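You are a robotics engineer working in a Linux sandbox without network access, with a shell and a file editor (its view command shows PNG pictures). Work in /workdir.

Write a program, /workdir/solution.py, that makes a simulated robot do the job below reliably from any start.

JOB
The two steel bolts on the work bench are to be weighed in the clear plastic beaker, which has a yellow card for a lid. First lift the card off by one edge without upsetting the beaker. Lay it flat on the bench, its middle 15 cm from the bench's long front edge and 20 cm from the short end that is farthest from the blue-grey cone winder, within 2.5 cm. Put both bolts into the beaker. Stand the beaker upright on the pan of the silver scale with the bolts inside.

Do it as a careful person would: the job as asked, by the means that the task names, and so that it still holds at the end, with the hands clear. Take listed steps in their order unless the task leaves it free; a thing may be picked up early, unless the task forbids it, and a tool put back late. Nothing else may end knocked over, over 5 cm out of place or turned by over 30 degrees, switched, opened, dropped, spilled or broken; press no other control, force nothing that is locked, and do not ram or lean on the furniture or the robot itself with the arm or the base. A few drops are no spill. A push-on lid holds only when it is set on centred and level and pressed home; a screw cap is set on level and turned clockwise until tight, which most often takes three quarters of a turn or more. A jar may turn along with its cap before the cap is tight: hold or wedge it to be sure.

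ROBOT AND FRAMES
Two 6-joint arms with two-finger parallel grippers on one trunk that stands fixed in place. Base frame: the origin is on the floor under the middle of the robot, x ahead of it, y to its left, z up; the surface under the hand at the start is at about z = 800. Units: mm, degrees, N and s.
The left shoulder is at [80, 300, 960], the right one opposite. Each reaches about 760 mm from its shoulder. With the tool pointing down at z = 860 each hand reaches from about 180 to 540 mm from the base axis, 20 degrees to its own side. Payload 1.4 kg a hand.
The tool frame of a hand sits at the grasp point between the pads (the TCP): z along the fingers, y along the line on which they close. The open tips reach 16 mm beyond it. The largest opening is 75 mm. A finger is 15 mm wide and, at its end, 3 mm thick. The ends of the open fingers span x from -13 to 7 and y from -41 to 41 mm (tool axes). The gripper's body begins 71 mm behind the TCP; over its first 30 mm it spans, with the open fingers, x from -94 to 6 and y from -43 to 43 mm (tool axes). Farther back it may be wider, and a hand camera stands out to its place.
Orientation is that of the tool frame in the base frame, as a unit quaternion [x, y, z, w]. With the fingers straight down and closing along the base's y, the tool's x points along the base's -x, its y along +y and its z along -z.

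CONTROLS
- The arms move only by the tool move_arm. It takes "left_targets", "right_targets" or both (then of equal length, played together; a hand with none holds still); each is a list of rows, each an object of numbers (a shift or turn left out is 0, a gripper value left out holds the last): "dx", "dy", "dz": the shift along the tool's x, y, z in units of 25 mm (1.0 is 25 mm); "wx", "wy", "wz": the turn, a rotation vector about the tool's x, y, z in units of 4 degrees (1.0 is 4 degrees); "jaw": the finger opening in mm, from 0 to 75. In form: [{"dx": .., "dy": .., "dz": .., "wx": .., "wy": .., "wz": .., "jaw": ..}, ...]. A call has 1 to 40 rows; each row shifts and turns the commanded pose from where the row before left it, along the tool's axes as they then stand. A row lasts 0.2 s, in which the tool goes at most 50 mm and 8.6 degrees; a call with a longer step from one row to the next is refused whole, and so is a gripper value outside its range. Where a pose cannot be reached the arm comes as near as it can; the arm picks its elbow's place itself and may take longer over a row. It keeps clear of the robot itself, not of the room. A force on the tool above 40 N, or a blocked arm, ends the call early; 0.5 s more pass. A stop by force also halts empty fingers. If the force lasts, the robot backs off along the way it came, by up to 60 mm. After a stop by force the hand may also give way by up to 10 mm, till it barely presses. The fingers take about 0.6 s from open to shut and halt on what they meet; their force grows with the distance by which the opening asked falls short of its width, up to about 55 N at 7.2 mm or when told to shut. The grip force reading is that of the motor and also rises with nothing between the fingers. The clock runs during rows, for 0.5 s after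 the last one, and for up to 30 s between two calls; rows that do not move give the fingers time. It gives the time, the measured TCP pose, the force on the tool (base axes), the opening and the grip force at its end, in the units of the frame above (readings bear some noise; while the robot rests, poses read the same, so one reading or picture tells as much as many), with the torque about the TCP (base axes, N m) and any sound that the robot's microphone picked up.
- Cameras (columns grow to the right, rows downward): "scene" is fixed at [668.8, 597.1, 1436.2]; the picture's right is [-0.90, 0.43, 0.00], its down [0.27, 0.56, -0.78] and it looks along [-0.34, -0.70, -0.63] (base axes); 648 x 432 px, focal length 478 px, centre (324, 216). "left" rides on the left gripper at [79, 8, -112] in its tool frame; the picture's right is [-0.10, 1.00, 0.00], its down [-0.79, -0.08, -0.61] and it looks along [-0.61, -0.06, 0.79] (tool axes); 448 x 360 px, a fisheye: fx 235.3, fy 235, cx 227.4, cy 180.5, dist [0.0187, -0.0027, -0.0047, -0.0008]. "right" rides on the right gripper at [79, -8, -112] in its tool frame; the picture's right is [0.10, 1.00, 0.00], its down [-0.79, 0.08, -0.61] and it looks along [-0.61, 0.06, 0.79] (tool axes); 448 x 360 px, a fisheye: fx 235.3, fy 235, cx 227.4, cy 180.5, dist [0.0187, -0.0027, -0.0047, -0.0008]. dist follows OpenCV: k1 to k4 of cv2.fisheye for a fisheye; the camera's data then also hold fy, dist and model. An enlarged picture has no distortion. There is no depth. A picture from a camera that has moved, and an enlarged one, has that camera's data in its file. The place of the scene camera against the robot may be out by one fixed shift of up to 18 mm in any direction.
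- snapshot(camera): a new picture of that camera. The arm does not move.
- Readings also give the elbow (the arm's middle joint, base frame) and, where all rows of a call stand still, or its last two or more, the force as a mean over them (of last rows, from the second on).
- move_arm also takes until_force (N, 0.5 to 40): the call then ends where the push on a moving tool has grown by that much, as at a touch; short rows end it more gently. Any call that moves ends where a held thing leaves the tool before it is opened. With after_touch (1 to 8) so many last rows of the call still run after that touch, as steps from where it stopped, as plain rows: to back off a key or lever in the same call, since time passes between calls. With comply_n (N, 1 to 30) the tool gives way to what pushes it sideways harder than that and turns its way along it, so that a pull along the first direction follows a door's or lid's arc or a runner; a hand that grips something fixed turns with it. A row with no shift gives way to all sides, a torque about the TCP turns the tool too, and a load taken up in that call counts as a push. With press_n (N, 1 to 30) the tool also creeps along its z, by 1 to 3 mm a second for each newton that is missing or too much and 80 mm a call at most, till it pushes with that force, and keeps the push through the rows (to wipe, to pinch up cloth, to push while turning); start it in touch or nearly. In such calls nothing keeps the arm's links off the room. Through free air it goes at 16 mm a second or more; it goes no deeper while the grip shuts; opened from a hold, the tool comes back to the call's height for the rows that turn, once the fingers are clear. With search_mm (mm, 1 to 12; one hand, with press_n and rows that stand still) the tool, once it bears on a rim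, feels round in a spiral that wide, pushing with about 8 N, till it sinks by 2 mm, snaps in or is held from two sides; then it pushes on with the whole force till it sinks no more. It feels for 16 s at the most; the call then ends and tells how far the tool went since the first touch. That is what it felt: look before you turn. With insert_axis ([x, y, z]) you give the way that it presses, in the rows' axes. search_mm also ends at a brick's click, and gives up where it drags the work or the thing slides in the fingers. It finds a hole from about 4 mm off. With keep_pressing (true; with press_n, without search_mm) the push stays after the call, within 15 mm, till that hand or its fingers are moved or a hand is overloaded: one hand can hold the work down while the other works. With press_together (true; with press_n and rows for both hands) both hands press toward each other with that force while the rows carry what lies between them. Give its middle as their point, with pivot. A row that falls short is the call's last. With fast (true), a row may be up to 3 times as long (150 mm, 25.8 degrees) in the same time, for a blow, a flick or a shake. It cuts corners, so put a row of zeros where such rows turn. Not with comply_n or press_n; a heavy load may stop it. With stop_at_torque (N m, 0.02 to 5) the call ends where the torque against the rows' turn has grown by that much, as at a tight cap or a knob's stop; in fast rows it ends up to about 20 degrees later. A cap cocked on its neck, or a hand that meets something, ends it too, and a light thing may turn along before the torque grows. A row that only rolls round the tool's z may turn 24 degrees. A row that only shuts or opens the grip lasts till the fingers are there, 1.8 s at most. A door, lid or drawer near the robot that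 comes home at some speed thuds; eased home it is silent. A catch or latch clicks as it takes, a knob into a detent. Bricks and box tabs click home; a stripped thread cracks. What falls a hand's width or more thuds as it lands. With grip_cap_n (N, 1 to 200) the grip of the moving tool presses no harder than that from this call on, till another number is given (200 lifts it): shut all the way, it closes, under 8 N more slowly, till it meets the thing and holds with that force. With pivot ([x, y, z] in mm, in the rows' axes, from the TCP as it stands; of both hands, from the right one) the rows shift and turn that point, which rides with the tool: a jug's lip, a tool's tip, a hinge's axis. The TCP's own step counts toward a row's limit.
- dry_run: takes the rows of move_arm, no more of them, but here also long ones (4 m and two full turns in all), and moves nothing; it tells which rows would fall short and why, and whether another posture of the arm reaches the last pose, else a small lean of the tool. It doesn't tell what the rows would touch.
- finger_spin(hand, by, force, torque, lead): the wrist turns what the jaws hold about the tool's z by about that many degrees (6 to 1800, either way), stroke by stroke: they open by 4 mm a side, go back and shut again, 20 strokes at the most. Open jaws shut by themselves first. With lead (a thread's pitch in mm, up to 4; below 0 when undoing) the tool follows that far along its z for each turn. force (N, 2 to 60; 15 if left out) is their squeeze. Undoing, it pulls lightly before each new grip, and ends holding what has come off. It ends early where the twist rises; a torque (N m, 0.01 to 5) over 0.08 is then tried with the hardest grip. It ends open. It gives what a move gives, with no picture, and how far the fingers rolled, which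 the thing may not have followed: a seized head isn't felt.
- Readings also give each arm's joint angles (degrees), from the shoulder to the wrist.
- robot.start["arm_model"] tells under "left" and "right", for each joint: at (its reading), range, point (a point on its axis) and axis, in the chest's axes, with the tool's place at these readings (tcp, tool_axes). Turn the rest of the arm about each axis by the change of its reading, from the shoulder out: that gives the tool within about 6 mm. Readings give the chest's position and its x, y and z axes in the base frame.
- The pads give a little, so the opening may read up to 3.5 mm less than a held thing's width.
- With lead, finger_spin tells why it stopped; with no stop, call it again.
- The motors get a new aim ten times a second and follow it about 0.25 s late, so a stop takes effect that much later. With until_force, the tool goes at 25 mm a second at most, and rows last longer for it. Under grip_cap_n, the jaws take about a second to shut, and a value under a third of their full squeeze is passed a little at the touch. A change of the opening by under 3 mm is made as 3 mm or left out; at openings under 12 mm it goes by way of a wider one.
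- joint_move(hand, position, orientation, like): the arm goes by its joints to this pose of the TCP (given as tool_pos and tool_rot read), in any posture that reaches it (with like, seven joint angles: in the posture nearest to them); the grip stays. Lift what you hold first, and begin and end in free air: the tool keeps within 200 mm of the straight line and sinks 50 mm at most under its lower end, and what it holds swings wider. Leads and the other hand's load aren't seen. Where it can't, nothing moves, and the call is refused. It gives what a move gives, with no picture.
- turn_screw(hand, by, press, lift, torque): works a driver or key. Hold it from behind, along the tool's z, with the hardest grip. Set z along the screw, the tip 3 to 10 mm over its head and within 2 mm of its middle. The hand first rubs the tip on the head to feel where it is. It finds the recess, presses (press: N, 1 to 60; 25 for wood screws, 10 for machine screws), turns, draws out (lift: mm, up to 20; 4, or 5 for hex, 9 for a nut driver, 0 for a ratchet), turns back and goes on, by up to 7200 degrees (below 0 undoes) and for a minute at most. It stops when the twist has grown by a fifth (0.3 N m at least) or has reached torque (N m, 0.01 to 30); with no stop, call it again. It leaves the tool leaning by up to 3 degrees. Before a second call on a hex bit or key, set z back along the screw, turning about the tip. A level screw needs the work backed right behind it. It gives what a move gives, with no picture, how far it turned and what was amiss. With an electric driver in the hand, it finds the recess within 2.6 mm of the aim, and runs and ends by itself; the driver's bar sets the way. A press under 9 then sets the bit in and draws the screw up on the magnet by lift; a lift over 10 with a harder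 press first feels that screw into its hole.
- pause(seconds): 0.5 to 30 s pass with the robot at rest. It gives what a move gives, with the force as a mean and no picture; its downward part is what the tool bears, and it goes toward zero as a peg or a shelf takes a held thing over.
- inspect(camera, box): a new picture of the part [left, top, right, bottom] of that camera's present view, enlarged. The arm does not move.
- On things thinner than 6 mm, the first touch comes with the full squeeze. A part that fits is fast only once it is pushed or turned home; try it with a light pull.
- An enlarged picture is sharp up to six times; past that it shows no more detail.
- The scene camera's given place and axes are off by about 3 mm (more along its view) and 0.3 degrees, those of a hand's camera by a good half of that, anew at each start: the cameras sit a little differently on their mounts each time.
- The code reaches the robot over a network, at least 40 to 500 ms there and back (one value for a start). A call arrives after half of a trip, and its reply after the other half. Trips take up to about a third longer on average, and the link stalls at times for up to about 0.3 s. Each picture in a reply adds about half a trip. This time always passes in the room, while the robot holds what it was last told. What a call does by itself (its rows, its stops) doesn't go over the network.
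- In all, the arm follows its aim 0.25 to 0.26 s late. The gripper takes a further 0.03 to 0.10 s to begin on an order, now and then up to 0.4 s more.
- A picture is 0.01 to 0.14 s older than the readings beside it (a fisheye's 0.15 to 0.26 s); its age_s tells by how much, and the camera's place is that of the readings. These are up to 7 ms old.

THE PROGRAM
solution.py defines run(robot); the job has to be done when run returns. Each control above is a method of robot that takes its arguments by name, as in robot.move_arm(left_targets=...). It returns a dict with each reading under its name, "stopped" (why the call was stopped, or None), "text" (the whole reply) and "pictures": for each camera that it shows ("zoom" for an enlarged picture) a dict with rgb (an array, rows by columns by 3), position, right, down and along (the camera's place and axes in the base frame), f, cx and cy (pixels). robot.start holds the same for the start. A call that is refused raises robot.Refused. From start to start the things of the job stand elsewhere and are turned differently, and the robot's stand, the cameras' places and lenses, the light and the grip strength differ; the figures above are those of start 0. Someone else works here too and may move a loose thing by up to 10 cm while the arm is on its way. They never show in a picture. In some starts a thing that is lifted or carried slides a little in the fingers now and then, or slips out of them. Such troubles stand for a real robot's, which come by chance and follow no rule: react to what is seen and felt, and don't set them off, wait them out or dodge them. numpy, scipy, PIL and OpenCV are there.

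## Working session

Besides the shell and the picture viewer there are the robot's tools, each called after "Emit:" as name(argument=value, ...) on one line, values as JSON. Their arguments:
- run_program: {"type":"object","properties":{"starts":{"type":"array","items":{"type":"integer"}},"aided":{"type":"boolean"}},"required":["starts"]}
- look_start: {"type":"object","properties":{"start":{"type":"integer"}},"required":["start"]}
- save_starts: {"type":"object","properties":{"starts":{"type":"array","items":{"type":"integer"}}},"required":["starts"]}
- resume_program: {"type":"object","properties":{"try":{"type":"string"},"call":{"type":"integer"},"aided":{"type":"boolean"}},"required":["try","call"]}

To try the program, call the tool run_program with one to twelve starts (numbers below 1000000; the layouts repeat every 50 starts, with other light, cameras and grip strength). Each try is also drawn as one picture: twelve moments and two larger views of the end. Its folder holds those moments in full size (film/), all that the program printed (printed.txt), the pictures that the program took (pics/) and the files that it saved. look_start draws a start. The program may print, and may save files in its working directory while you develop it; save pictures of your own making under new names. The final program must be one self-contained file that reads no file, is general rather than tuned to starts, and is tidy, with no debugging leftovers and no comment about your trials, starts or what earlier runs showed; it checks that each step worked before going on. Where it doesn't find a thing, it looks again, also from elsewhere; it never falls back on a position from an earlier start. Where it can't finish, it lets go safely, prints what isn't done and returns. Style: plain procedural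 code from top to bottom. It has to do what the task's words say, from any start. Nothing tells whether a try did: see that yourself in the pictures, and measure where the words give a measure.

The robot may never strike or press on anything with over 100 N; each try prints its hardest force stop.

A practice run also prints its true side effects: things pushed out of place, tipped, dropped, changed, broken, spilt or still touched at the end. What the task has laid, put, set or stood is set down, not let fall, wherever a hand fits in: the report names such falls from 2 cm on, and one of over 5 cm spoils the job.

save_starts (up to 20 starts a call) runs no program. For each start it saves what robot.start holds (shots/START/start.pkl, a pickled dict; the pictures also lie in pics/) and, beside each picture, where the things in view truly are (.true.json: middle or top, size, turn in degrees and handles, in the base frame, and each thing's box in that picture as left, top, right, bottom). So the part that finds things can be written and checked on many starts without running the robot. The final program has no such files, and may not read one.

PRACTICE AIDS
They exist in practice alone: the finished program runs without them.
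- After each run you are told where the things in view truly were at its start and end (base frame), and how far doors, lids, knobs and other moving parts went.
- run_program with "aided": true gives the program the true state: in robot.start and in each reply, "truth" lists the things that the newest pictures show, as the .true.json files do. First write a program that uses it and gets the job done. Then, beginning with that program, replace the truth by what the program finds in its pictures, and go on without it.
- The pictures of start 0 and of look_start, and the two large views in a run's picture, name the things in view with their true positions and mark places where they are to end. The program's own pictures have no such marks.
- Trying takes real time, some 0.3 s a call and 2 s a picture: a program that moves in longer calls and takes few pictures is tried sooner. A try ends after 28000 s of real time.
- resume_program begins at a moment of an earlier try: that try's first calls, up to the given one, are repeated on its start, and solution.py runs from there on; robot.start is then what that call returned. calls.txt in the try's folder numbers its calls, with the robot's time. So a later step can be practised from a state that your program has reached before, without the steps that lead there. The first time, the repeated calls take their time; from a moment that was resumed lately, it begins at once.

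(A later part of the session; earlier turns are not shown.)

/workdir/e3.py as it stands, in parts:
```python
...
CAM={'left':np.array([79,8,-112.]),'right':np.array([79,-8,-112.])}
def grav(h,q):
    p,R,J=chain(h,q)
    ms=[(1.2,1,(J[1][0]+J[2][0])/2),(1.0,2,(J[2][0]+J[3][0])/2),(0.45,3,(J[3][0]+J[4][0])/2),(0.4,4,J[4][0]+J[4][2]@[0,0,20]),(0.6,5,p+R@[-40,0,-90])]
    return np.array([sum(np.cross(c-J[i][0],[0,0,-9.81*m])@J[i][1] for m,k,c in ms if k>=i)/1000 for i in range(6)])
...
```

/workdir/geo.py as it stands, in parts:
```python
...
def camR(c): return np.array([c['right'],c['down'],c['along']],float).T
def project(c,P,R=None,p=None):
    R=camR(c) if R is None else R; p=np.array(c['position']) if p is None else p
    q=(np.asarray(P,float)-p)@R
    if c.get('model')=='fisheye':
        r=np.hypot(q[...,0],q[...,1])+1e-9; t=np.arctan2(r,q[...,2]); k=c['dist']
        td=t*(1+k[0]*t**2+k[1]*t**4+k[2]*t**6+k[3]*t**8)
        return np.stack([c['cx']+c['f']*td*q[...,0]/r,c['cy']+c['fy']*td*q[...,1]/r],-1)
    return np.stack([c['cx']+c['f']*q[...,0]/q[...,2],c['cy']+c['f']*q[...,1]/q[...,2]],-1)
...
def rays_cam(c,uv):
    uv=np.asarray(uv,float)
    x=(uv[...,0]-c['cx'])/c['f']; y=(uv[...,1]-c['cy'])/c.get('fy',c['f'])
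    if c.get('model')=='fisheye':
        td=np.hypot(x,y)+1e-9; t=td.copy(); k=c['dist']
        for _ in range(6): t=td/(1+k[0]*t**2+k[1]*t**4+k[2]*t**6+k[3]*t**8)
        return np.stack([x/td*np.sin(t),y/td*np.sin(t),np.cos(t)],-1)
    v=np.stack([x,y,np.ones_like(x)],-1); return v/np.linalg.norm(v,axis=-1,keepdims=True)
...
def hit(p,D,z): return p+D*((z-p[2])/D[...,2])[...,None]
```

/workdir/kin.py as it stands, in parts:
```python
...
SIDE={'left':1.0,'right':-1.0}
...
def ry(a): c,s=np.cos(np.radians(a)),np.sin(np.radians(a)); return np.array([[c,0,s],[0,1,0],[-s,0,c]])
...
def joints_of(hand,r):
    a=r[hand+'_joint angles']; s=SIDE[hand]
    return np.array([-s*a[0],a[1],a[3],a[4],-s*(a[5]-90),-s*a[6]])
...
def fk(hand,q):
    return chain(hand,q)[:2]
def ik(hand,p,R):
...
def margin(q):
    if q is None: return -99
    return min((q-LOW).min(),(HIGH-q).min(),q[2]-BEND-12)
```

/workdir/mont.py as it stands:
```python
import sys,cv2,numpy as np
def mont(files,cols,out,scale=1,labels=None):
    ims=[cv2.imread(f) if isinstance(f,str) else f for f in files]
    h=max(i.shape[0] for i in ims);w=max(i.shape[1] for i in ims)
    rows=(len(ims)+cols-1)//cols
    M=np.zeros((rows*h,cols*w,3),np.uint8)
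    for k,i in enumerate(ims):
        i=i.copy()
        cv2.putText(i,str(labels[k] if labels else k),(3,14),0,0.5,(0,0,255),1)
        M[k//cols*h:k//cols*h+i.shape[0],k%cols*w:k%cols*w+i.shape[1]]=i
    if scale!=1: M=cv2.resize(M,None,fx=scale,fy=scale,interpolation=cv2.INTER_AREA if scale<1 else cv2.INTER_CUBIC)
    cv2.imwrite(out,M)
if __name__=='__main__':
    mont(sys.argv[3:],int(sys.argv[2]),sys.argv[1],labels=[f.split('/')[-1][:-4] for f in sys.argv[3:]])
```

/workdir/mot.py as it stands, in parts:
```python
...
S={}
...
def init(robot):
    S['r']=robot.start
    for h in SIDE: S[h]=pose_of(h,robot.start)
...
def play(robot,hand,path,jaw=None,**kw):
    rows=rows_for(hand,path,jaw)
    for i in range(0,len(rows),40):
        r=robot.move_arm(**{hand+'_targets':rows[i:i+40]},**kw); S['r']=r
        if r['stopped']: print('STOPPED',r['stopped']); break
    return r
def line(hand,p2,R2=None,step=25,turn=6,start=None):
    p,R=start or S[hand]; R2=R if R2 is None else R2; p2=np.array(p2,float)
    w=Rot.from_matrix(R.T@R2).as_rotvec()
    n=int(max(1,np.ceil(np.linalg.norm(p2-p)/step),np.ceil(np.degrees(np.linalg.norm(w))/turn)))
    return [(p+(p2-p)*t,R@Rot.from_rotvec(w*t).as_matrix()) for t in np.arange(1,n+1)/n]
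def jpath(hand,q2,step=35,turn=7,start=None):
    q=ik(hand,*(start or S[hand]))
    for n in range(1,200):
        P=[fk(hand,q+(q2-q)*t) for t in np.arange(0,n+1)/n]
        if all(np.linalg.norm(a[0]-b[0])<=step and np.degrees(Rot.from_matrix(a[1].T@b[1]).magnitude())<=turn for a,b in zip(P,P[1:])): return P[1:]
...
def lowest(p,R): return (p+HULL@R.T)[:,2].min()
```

```bash
cd /workdir; cat > e4.py <<'E'
from e3 import *
def pred2(a,x):
    h,q=a['h'],a['q']; t=grav(h,q)
    d=x[:6].copy(); d[1:]+=x[12:17]*t[1:]; d+=x[17:23]*np.sign(q-a['qc'])
    d+=x[29:35]*np.radians(q-[0,25,90,45,0,0])
    p0,R0=fk(h,q); p,R=fk(h,q+d)
    Bm=Rot.from_rotvec(np.radians(x[23:26])).as_matrix(); o=np.array([60,300*SIDE[h],960]); p=o+Bm@(p-o)+x[26:29]; R=Bm@R
    M=R@Rot.from_rotvec(np.radians(x[6:9])).as_matrix()@R0.T
    cam=p+R@(CAM[h]+x[9:12]); tp=cam-M@R0@CAM[h]
    return np.r_[np.degrees(Rot.from_matrix(M).as_rotvec()),tp-p0]
e=1e-3
PR={'tool':np.r_[[3]*6,[3]*3,[15]*3,[.3]*5,[.15]*6,[e]*6,[e]*6],
'base':np.r_[[3]*6,[.2]*3,[2]*3,[.3]*5,[.15]*6,[2]*3,[15]*3,[e]*6],
'gain':np.r_[[3]*6,[.2]*3,[2]*3,[.3]*5,[.15]*6,[e]*6,[2]*6],
}
for run in sorted({a['run'] for a in A}):
    for h in SIDE:
        B=[a for a in A if a['run']==run and a['h']==h]
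        for a in B: a['L']=np.linalg.cholesky(np.linalg.inv(np.linalg.inv(a['info'])+np.diag([.05**2]*3+[.3**2]*3))).T
        for mode,pri in PR.items():
            r=least_squares(lambda x:np.r_[np.concatenate([a['L']@(pred2(a,x*pri)-a['x']) for a in B]),x],np.zeros(35),loss='soft_l1'); x=r.x*pri
            print(run[-7:],h[0],mode,'cost %.0f'%r.cost,'off',x[:6],{'tool':x[6:12],'base':x[23:29],'gain':x[29:]}[mode],'k',x[12:17])
E
python3 e4.py
```

```text
_start0 l tool cost 59 off [ 0.15  0.2  -0.49  0.25 -0.11  0.35] [-0.16 -0.07  0.22  4.07  1.74 -5.25] k [0.01 0.09 0.23 0.51 0.02]
_start0 l base cost 36 off [0.04 0.18 0.19 0.07 0.04 0.34] [-0.12 -0.71  0.02  2.47 -0.29 -0.97] k [0.04 0.06 0.27 0.8  0.07]
_start0 l gain cost 55 off [-0.15  0.06 -0.48  0.15 -0.13  0.66] [-0.39 -0.05  0.26  0.35 -0.2  -0.09] k [ 0.04  0.08  0.45  0.22 -0.02]
_start0 r tool cost 120 off [-0.69  1.81 -2.66  1.58 -1.33 -2.11] [-0.24 -0.24 -1.74  1.4  -2.7  -0.12] k [-0.05  0.29  0.09 -0.52  0.01]
_start0 r base cost 39 off [-0.27  0.06 -0.29  1.49 -1.7  -3.39] [-0.55 -0.35 -0.12  6.24 -0.96 -0.86] k [0.03 0.08 0.16 0.09 0.01]
_start0 r gain cost 105 off [-0.46  2.21 -3.04  1.82 -1.34 -3.83] [-0.47  0.54  0.32  0.09  0.16  0.05] k [-0.07  0.32 -0.    0.12  0.02]
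start19 l tool cost 289 off [ 1.3   3.02 -3.36  3.73 -0.48 -0.52] [ 0.44 -0.31 -0.52  2.59  0.13  4.39] k [-0.1   0.19  0.69  0.59 -0.03]
start19 l base cost 54 off [-0.05 -0.76  0.43  4.3  -0.59 -1.98] [-0.03 -0.2  -0.02 18.54  0.66 -7.39] k [ 0.07 -0.06  0.34  0.52  0.02]
start19 l gain cost 213 off [ 0.08  4.37 -4.98  3.87 -0.34 -1.05] [-1.83  1.    0.96  0.96 -0.45 -0.05] k [-0.15  0.38  0.61  0.09 -0.01]
start19 r tool cost 146 off [ 0.37  2.5  -2.77  1.92  1.82 -0.9 ] [-0.18 -0.23 -0.65  0.46 -2.74  0.12] k [-0.1   0.13  0.58 -0.38  0.03]
start19 r base cost 58 off [ 0.25 -0.67 -0.24  2.07  1.48 -1.36] [-0.73  0.08  0.11  8.09  4.7  -3.53] k [ 0.02 -0.    0.4  -0.18  0.01]
start19 r gain cost 95 off [ 1.07  2.62 -3.01  1.76  1.85 -1.56] [-1.13 -0.15  0.3   0.45 -0.18 -0.  ] k [-0.06  0.14  0.63  0.02  0.02]
start29 l tool cost 120 off [ 0.18  2.07 -3.11  2.   -0.79  0.25] [ 0.03 -0.09  0.23  1.9   0.32 -2.34] k [-0.07  0.25  0.36 -0.26  0.04]
start29 l base cost 28 off [-0.17  0.15 -0.41  1.98 -0.87  0.29] [-0.34 -0.6  -0.07  8.21 -0.78 -3.27] k [ 0.05  0.08  0.25  0.91 -0.  ]
start29 l gain cost 65 off [-0.4   1.75 -2.32  1.49 -0.8   0.52] [-1.12  0.04  0.72  1.06 -0.32 -0.11] k [ 0.    0.08  1.16  0.24 -0.02]
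start29 r tool cost 180 off [-0.42  3.22 -2.34  2.04 -0.11 -1.82] [-0.07 -0.4  -1.5   2.4  -2.68  1.73] k [-0.1   0.03  0.65 -0.49  0.03]
start29 r base cost 45 off [ 0.06  0.79 -0.26  1.98 -0.45 -2.56] [-0.84 -0.45  0.03  9.6   0.23  0.27] k [-0.02  0.03  0.34  0.04 -0.01]
start29 r gain cost 139 off [ 0.21  2.03 -3.51  2.66 -0.12 -3.34] [-0.84  0.63  1.25  0.65 -0.05 -0.08] k [0.05 0.19 0.54 0.13 0.02]
```

```bash
cd /workdir; cat > e5.py <<'E'
from e3 import *
Q0=np.array([0,26.76,93.2,60,0,0])
def pred3(a,x,g):
    h,q=a['h'],a['q']; t=a['t']
    d=x[:6].copy(); d[1:]+=g[:5]*t[1:]+g[5:10]*np.tanh(t[1:]/0.1); d+=g[10:16]*np.tanh((q-a['qc'])/.1)
    p0,R0=a['fk']; p,R=fk(h,q+d)
    p=p-(fk(h,Q0+x[:6])[0]-fk(h,Q0)[0])+x[12:15]+g[16:19]
    M=R@Rot.from_rotvec(np.radians(x[6:9])).as_matrix()@R0.T
    cam=p+R@(CAM[h]+x[9:12]); tp=cam-M@R0@CAM[h]
    return np.r_[np.degrees(Rot.from_matrix(M).as_rotvec()),tp-p0]
pri=np.r_[[.5,.5,.5,3,3,3],[.2]*3,[2]*3,[2]*3]; gp=np.r_[[.3]*5,[.3]*5,[.2]*6,[5]*3]
G=[[a for a in A if a['run']==run and a['h']==h] for run in sorted({a['run'] for a in A}) for h in SIDE]
for a in A: a['L']=np.linalg.cholesky(np.linalg.inv(np.linalg.inv(a['info'])+np.diag([.05**2]*3+[.3**2]*3))).T; a['t']=grav(a['h'],a['q']); a['fk']=fk(a['h'],a['q'])
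def res(z):
    g=z[:19]*gp
    return np.r_[np.concatenate([a['L']@(pred3(a,z[19+15*i:34+15*i]*pri,g)-a['x']) for i,B in enumerate(G) for a in B]),z]
r=least_squares(res,np.zeros(19+15*len(G)),loss='soft_l1',max_nfev=12); g=r.x[:19]*gp
print('cost',r.cost,'k',g[:5],'b',g[5:10],'s',g[10:16],'shift',g[16:])
for i,B in enumerate(G):
    x=r.x[19+15*i:34+15*i]*pri; E=np.array([pred3(a,x,g)-a['x'] for a in B])
    print(B[0]['run'][-7:],B[0]['h'][0],x[:6],x[6:12],x[12:],'mad',np.median(np.abs(E),0))
print([grav('left',Q0)])
E
time python3 e5.py
```

```text
cost 458.62727120230727 k [0.03 0.03 0.22 0.16 0.  ] b [-0.12 -0.04  0.16  0.04  0.05] s [ 0.14  0.05 -0.    0.    0.01  0.02] shift [ 1.24  0.26 -0.54]
_start0 l [-0.03 -0.06  0.24 -0.02 -0.26  0.5 ] [-0.23 -0.09 -0.02  4.59  1.04 -7.37] [-0.18 -0.37 -0.65] mad [0.06 0.19 0.1  0.52 0.2  0.65]
_start0 r [-0.33 -0.03  0.    1.5  -1.27 -3.65] [-0.19 -0.35 -0.05  1.84  1.24  0.27] [-0.96 -1.22  0.02] mad [0.08 0.12 0.15 0.27 0.61 0.64]
start19 l [-0.09 -0.2  -0.15  4.05 -0.69 -1.97] [ 0.06 -0.06  0.02  1.15 -0.68  0.11] [ 0.52  1.09 -0.09] mad [0.07 0.11 0.11 0.47 0.6  0.72]
start19 r [ 0.57 -0.09 -0.23  1.79  1.97 -1.37] [-0.24 -0.27  0.02  0.01 -1.39 -2.1 ] [0.59 0.18 0.37] mad [0.18 0.2  0.1  0.63 0.89 0.32]
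start29 l [-0.24 -0.21 -0.13  1.8  -0.92  0.3 ] [ 0.03 -0.07  0.01  2.26 -0.29 -3.58] [0.37 0.17 1.14] mad [0.08 0.12 0.08 0.45 0.36 0.31]
start29 r [ 0.15  0.24  0.19  1.87  0.14 -3.03] [-0.02 -0.18 -0.03  1.62  0.62  0.26] [-0.15  0.11 -0.87] mad [0.12 0.29 0.22 0.76 0.58 0.73]
[array([ 0.  ,  8.17,  4.61, -0.02,  0.  ,  0.  ])]
real	0m30.693s
user	0m31.790s
sys	0m0.056s
```

```bash
cd /workdir; cat > x2.py <<'E'
import pickle
def proj(c,P):
    q=(np.asarray(P,float)-c['position'])@np.array([c['right'],c['down'],c['along']]).T
    return np.stack([c['cx']+c['f']*q[...,0]/q[...,2],c['cy']+c['f']*q[...,1]/q[...,2]],-1)
def run(robot):
    init(robot); log=[]; sc=robot.start['pictures']['scene']; h='right'
    off=np.array([.15,.24,.19,1.87,.14,-3.03]); Q0=np.array([0,26.76,93.2,60,0,0]); sh=fk(h,Q0+off)[0]-fk(h,Q0)[0]
    for k in SIDE: play(robot,k,jpath(k,ik(k,np.array([270,330*SIDE[k],980.]),ry(180))))
    for ax in(1,0):
        best=None
        for x in range(380,620,30):
          for y in range(-300,-100,40):
            p=np.array([x,y,960.]); v=p-np.array([-12,-6,-5])-sc['position']; v/=np.linalg.norm(v)
            for sg in (1,-1):
              for a in range(0,360,10):
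                e=np.cross(v,[0,0,1]); e/=np.linalg.norm(e); z=Rot.from_rotvec(v*np.radians(a)).apply(e)
                R=np.array([np.cross(sg*v,z),sg*v,z]).T if ax==1 else np.array([sg*v,np.cross(z,sg*v),z]).T
                q=ik(h,p+sh,R); m=min(margin(q),lowest(p,R)-880)
                if best is None or m>best[0]: best=(m,q,p,R)
        m,q,p,R=best; print(ax,m,q.round())
        play(robot,h,jpath(h,q-off))
        for jaw in (75,10):
            r=play(robot,h,[S[h]]*4,jaw=jaw); u=proj(sc,p+R@[-20,0,-50]+[12,6,5])
            z=robot.inspect(camera='scene',box=[int(u[0]-120),int(u[1]-80),int(u[0]+120),int(u[1]+80)])
            pp,RR=fk(h,joints_of(h,r)+off); log.append((ax,jaw,pp-sh+[12,6,5],RR,z['pictures']['zoom']))
            robot.snapshot(camera='right')
    pickle.dump(log,open('log.pkl','wb'))
E
cat kin.py mot.py x2.py > solution.py
```

```text
(no output)
```

Emit:
run_program(starts=[29])

```text
start 29: the program ran to its end; ended at 24 s after 16 calls; force stops 0; side effects: none; picture: runs/006_start29/film.png
truly, at the start (base frame, mm): batch record card middle [496.0, 96.0, 886.0], turned -33.0 degrees; work bench top top [520.0, 400.0, 800.0], turned -90.0 degrees; steel bolt middle [418.0, 28.0, 813.0], turned -126.0 degrees; measuring beaker middle [496.0, 96.0, 843.0], turned -33.0 degrees; steel bolt middle [522.0, 5.0, 813.0], turned 126.0 degrees; bench scale pan top [508.0, 250.0, 818.0], turned -90.0 degrees; bench scale tare button middle [404.0, 195.0, 819.0], slid to -0.0 (shut 0.0, open 2.0); bench scale middle [490.0, 250.0, 809.0], turned -90.0 degrees; quilt swatch middle [660.0, 260.0, 808.0]; thickness gauge needle middle [676.0, 447.0, 935.0], turned to 298.8 degrees (shut -5.0, open 305.0); gauge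 plunger middle [710.0, 450.0, 983.0], slid to 49.8 (shut 0.0, open 50.0); nearly empty cone middle [660.0, 640.0, 884.0], turned 50.0 degrees
truly, at the end (base frame, mm): batch record card middle [496.0, 96.0, 886.0], turned -33.0 degrees; work bench top top [520.0, 400.0, 800.0], turned -90.0 degrees; steel bolt middle [418.0, 28.0, 813.0], turned -126.0 degrees; measuring beaker middle [496.0, 96.0, 843.0], turned -33.0 degrees; steel bolt middle [522.0, 5.0, 813.0], turned 126.0 degrees; bench scale pan top [508.0, 250.0, 818.0], turned -90.0 degrees; bench scale tare button middle [404.0, 195.0, 819.0], slid to -0.0 (shut 0.0, open 2.0); bench scale middle [490.0, 250.0, 809.0], turned -90.0 degrees; thread cone middle [850.0, -20.0, 884.0], turned 30.0 degrees; oil bottle cap middle [880.0, -135.0, 953.0], turned -90.0 degrees; thickness gauge needle middle [676.0, 447.0, 935.0], turned to 298.8 degrees (shut -5.0, open 305.0); sewing oil bottle middle [880.0, -135.0, 879.0], turned -90.0 degrees; quilt swatch middle [660.0, 260.0, 808.0]; sponge middle [810.0, 90.0, 816.0]
truly, parts that move: bench scale tare button slides from 0 (shut) to 2 (open) mm: -0 at the start, -0 to -0 on the way, -0 at the end; thickness gauge needle turns from -5 (shut) to 305 (open) degrees: 298.8 at the start, 298.8 to 298.8 on the way, 298.8 at the end; gauge plunger slides from 0 (shut) to 50 (open) mm: 49.8 at the start, 49.8 to 49.8 on the way, 49.8 at the end
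1 37.35066328337848 [ 51.   1. 127.  18.  46. -42.]
0 49.22698115611476 [ 30.   2. 126.  -4.  28.  23.]
```

```bash
cd /workdir; cat > e6.py <<'E'
from geo import *
from mont import mont
log=pickle.load(open('runs/006_start29/log.pkl','rb')); ims=[]
for ax,jaw,p,R,c in log:
    a=np.arange(-110,110,.3); z=np.arange(-130,30,.3); A,Z=np.meshgrid(a,z)
    P=np.stack([A,0*A,Z],-1) if ax==1 else np.stack([0*A,A,Z],-1)
    u=project(c,p+P@R.T).astype(np.float32); im=cv2.remap(c['rgb'][...,::-1].copy(),u[...,0],u[...,1],cv2.INTER_CUBIC)
    im=(255*(im/255.)**.6).astype(np.uint8)
    for v in range(-100,101,20):
        cv2.line(im,(int((v+110)/.3),0),(int((v+110)/.3),999),(0,0,255) if v==0 else (200,120,0),1); cv2.putText(im,str(v),(int((v+110)/.3)+2,525),0,.4,(0,0,0))
    for v in range(-120,21,20):
        cv2.line(im,(0,int((v+130)/.3)),(999,int((v+130)/.3)),(0,0,255) if v==0 else (200,120,0),1); cv2.putText(im,str(v),(2,int((v+130)/.3)-2),0,.4,(0,0,0))
    ims.append(im)
mont(ims,2,'v/a.png')
E
python3 e6.py
```

```text
(no output)
```

View /workdir/v/a.png

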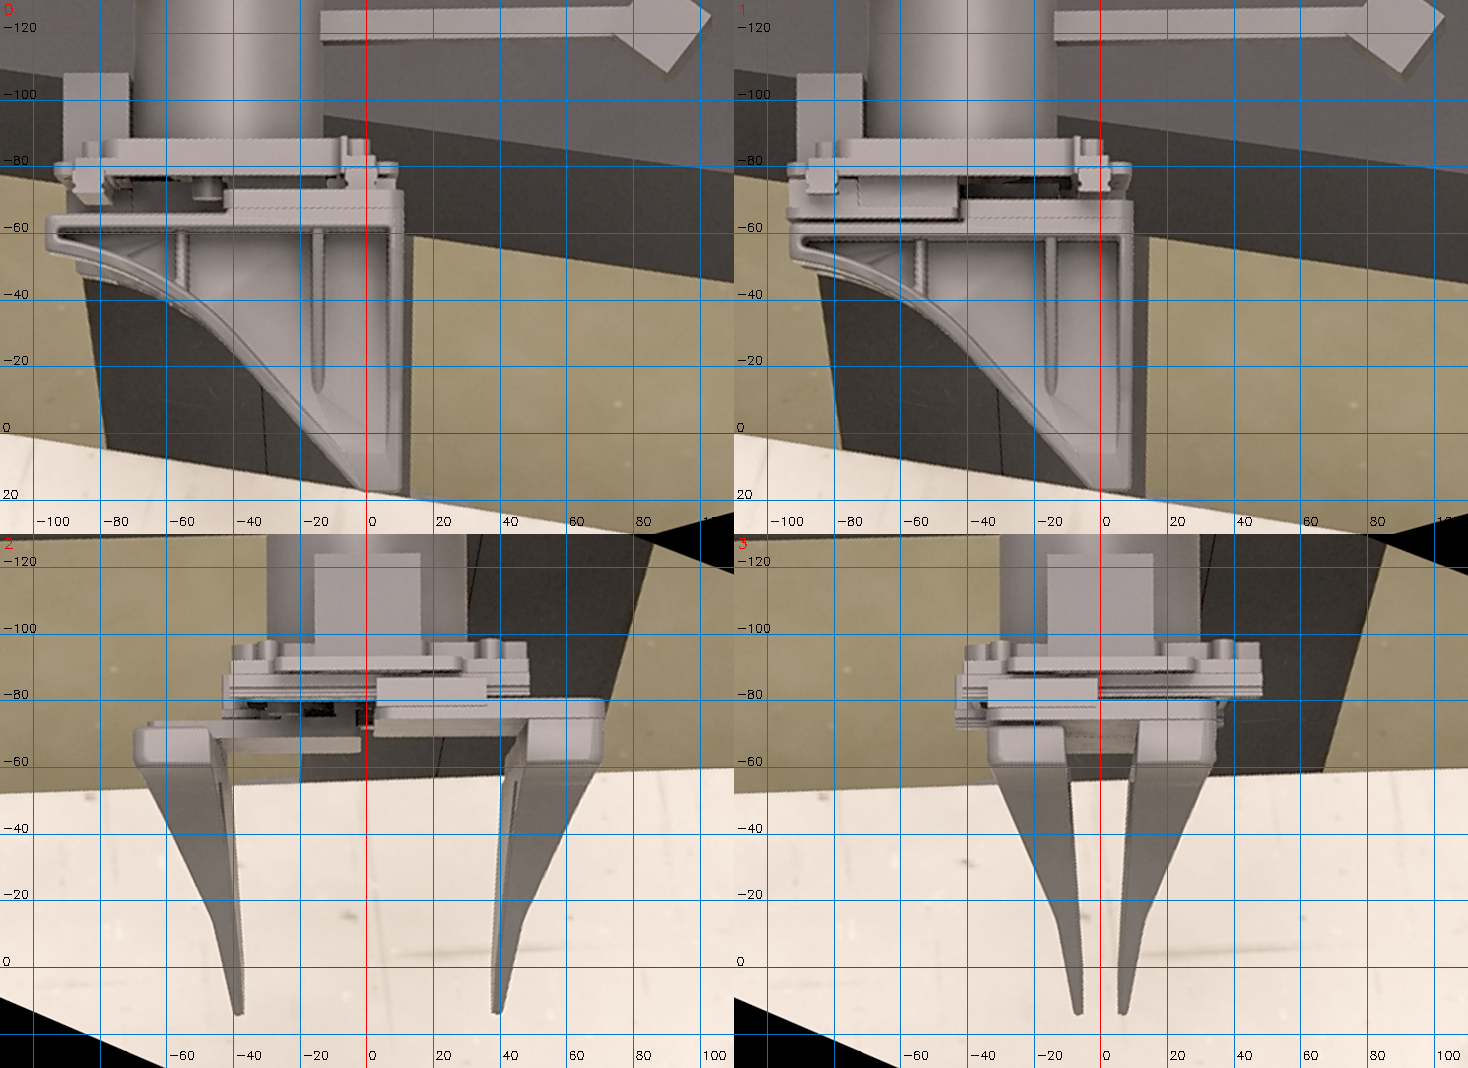

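```bash
cd /workdir; cat > e7.py <<'E'
from geo import *
from kin import *
np.set_printoptions(precision=1,suppress=True,linewidth=200)
def tips(c,tp,tR):
    g=c['rgb'].astype(np.float32).mean(-1); out=[]
    for s in(-1,1):
        u0=project(c,tp+tR@[7,s*39,16]); x0,y0=int(u0[0])-14,int(u0[1])-12
        w=cv2.resize(g[y0:y0+36,x0:x0+28],None,fx=6,fy=6,interpolation=cv2.INTER_CUBIC)
        lo,hi=np.percentile(w,3),np.median(w[:30]); m=w<(lo+hi)/2
        lab,n=ndi.label(m); k=np.bincount(lab[-1][lab[-1]>0]).argmax(); ys,xs=np.nonzero(lab==k)
        top=ys.min(); sel=ys<top+12
        u=np.array([(xs[sel].mean()+.5)/6-.5+x0,(top)/6-.5+y0]); out.append(u-u0)
    return np.r_[out[0],out[1]]
O={h:[] for h in SIDE}
for s in range(40):
    d=pickle.load(open(f'shots/{s}/start.pkl','rb'))
    for h in SIDE:
        c=d['pictures'][h]; o=tips(c,np.array(d[h+'_tool_pos']),Rot.from_quat(d[h+'_tool_rot']).as_matrix()); O[h].append(o)
        if s in(0,19,29,1,2): print(s,h,o,c['f'],c['cx'],c['cy'],c['dist'])
for h in SIDE: o=np.array(O[h]); print(np.median(o,0),o.std(0),'sep',np.median(o[:,2]-o[:,0]),(o[:,2]-o[:,0]).std())
E
python3 e7.py; python3 - <<'E'
from geo import *
d=pickle.load(open('/workdir/shots/4/start.pkl','rb'));c=d['pictures']['scene']
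for uv in[(179,148),(180,174),(212,111),(582,237),(604,190)]:
    D=rays_cam(c,np.array(uv))@camR(c).T
    print(uv,[hit(c['position'],D,z).round() for z in (840,870,900)])
E
```

```text
0 left [ 7.7 -2.6 -2.8  3.2] 235.3 227.4 180.5 [ 0. -0. -0. -0.]
0 right [-3.1  5.8 -1.2  5.5] 235.3 227.4 180.5 [ 0. -0. -0. -0.]
1 left [ 9.6 -0.3  2.7  2.1] 235.3 227.4 180.5 [ 0. -0. -0. -0.]
1 right [-2.7  2.9  0.2  3. ] 235.3 227.4 180.5 [ 0. -0. -0. -0.]
2 left [1.1 2.8 1.2 2.6] 235.3 227.4 180.5 [ 0. -0. -0. -0.]
2 right [2.  3.6 0.8 3.6] 235.3 227.4 180.5 [ 0. -0. -0. -0.]
19 left [1.5 4.1 2.4 3.6] 235.3 227.4 180.5 [ 0. -0. -0. -0.]
19 right [0.6 0.1 1.7 0.1] 235.3 227.4 180.5 [ 0. -0. -0. -0.]
29 left [1.9 2.8 0.2 2.4] 235.3 227.4 180.5 [ 0. -0. -0. -0.]
29 right [-2.1  5.1 -0.3  5.6] 235.3 227.4 180.5 [ 0. -0. -0. -0.]
[-0.2  1.2  0.4  2.1] [4.9 5.3 1.6 1.8] sep 0.9466299162415766 5.616570238511321
[-2.   2.7  0.4  3. ] [2.1 3.  1.9 1.7] sep 1.6799859382892208 2.1838414922096105
(179, 148) [array([ 131., -471.,  840.]), array([ 172., -436.,  870.]), array([ 213., -400.,  900.])]
(180, 174) [array([ 225., -402.,  840.]), array([ 262., -369.,  870.]), array([ 298., -337.,  900.])]
(212, 111) [array([ -69., -506.,  840.]), array([ -18., -468.,  870.]), array([  33., -431.,  900.])]
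(582, 237) [array([120., 425., 840.]), array([161., 416., 870.]), array([203., 407., 900.])]
(604, 190) [array([-64., 470., 840.]), array([-13., 458., 870.]), array([ 38., 447., 900.])]
```

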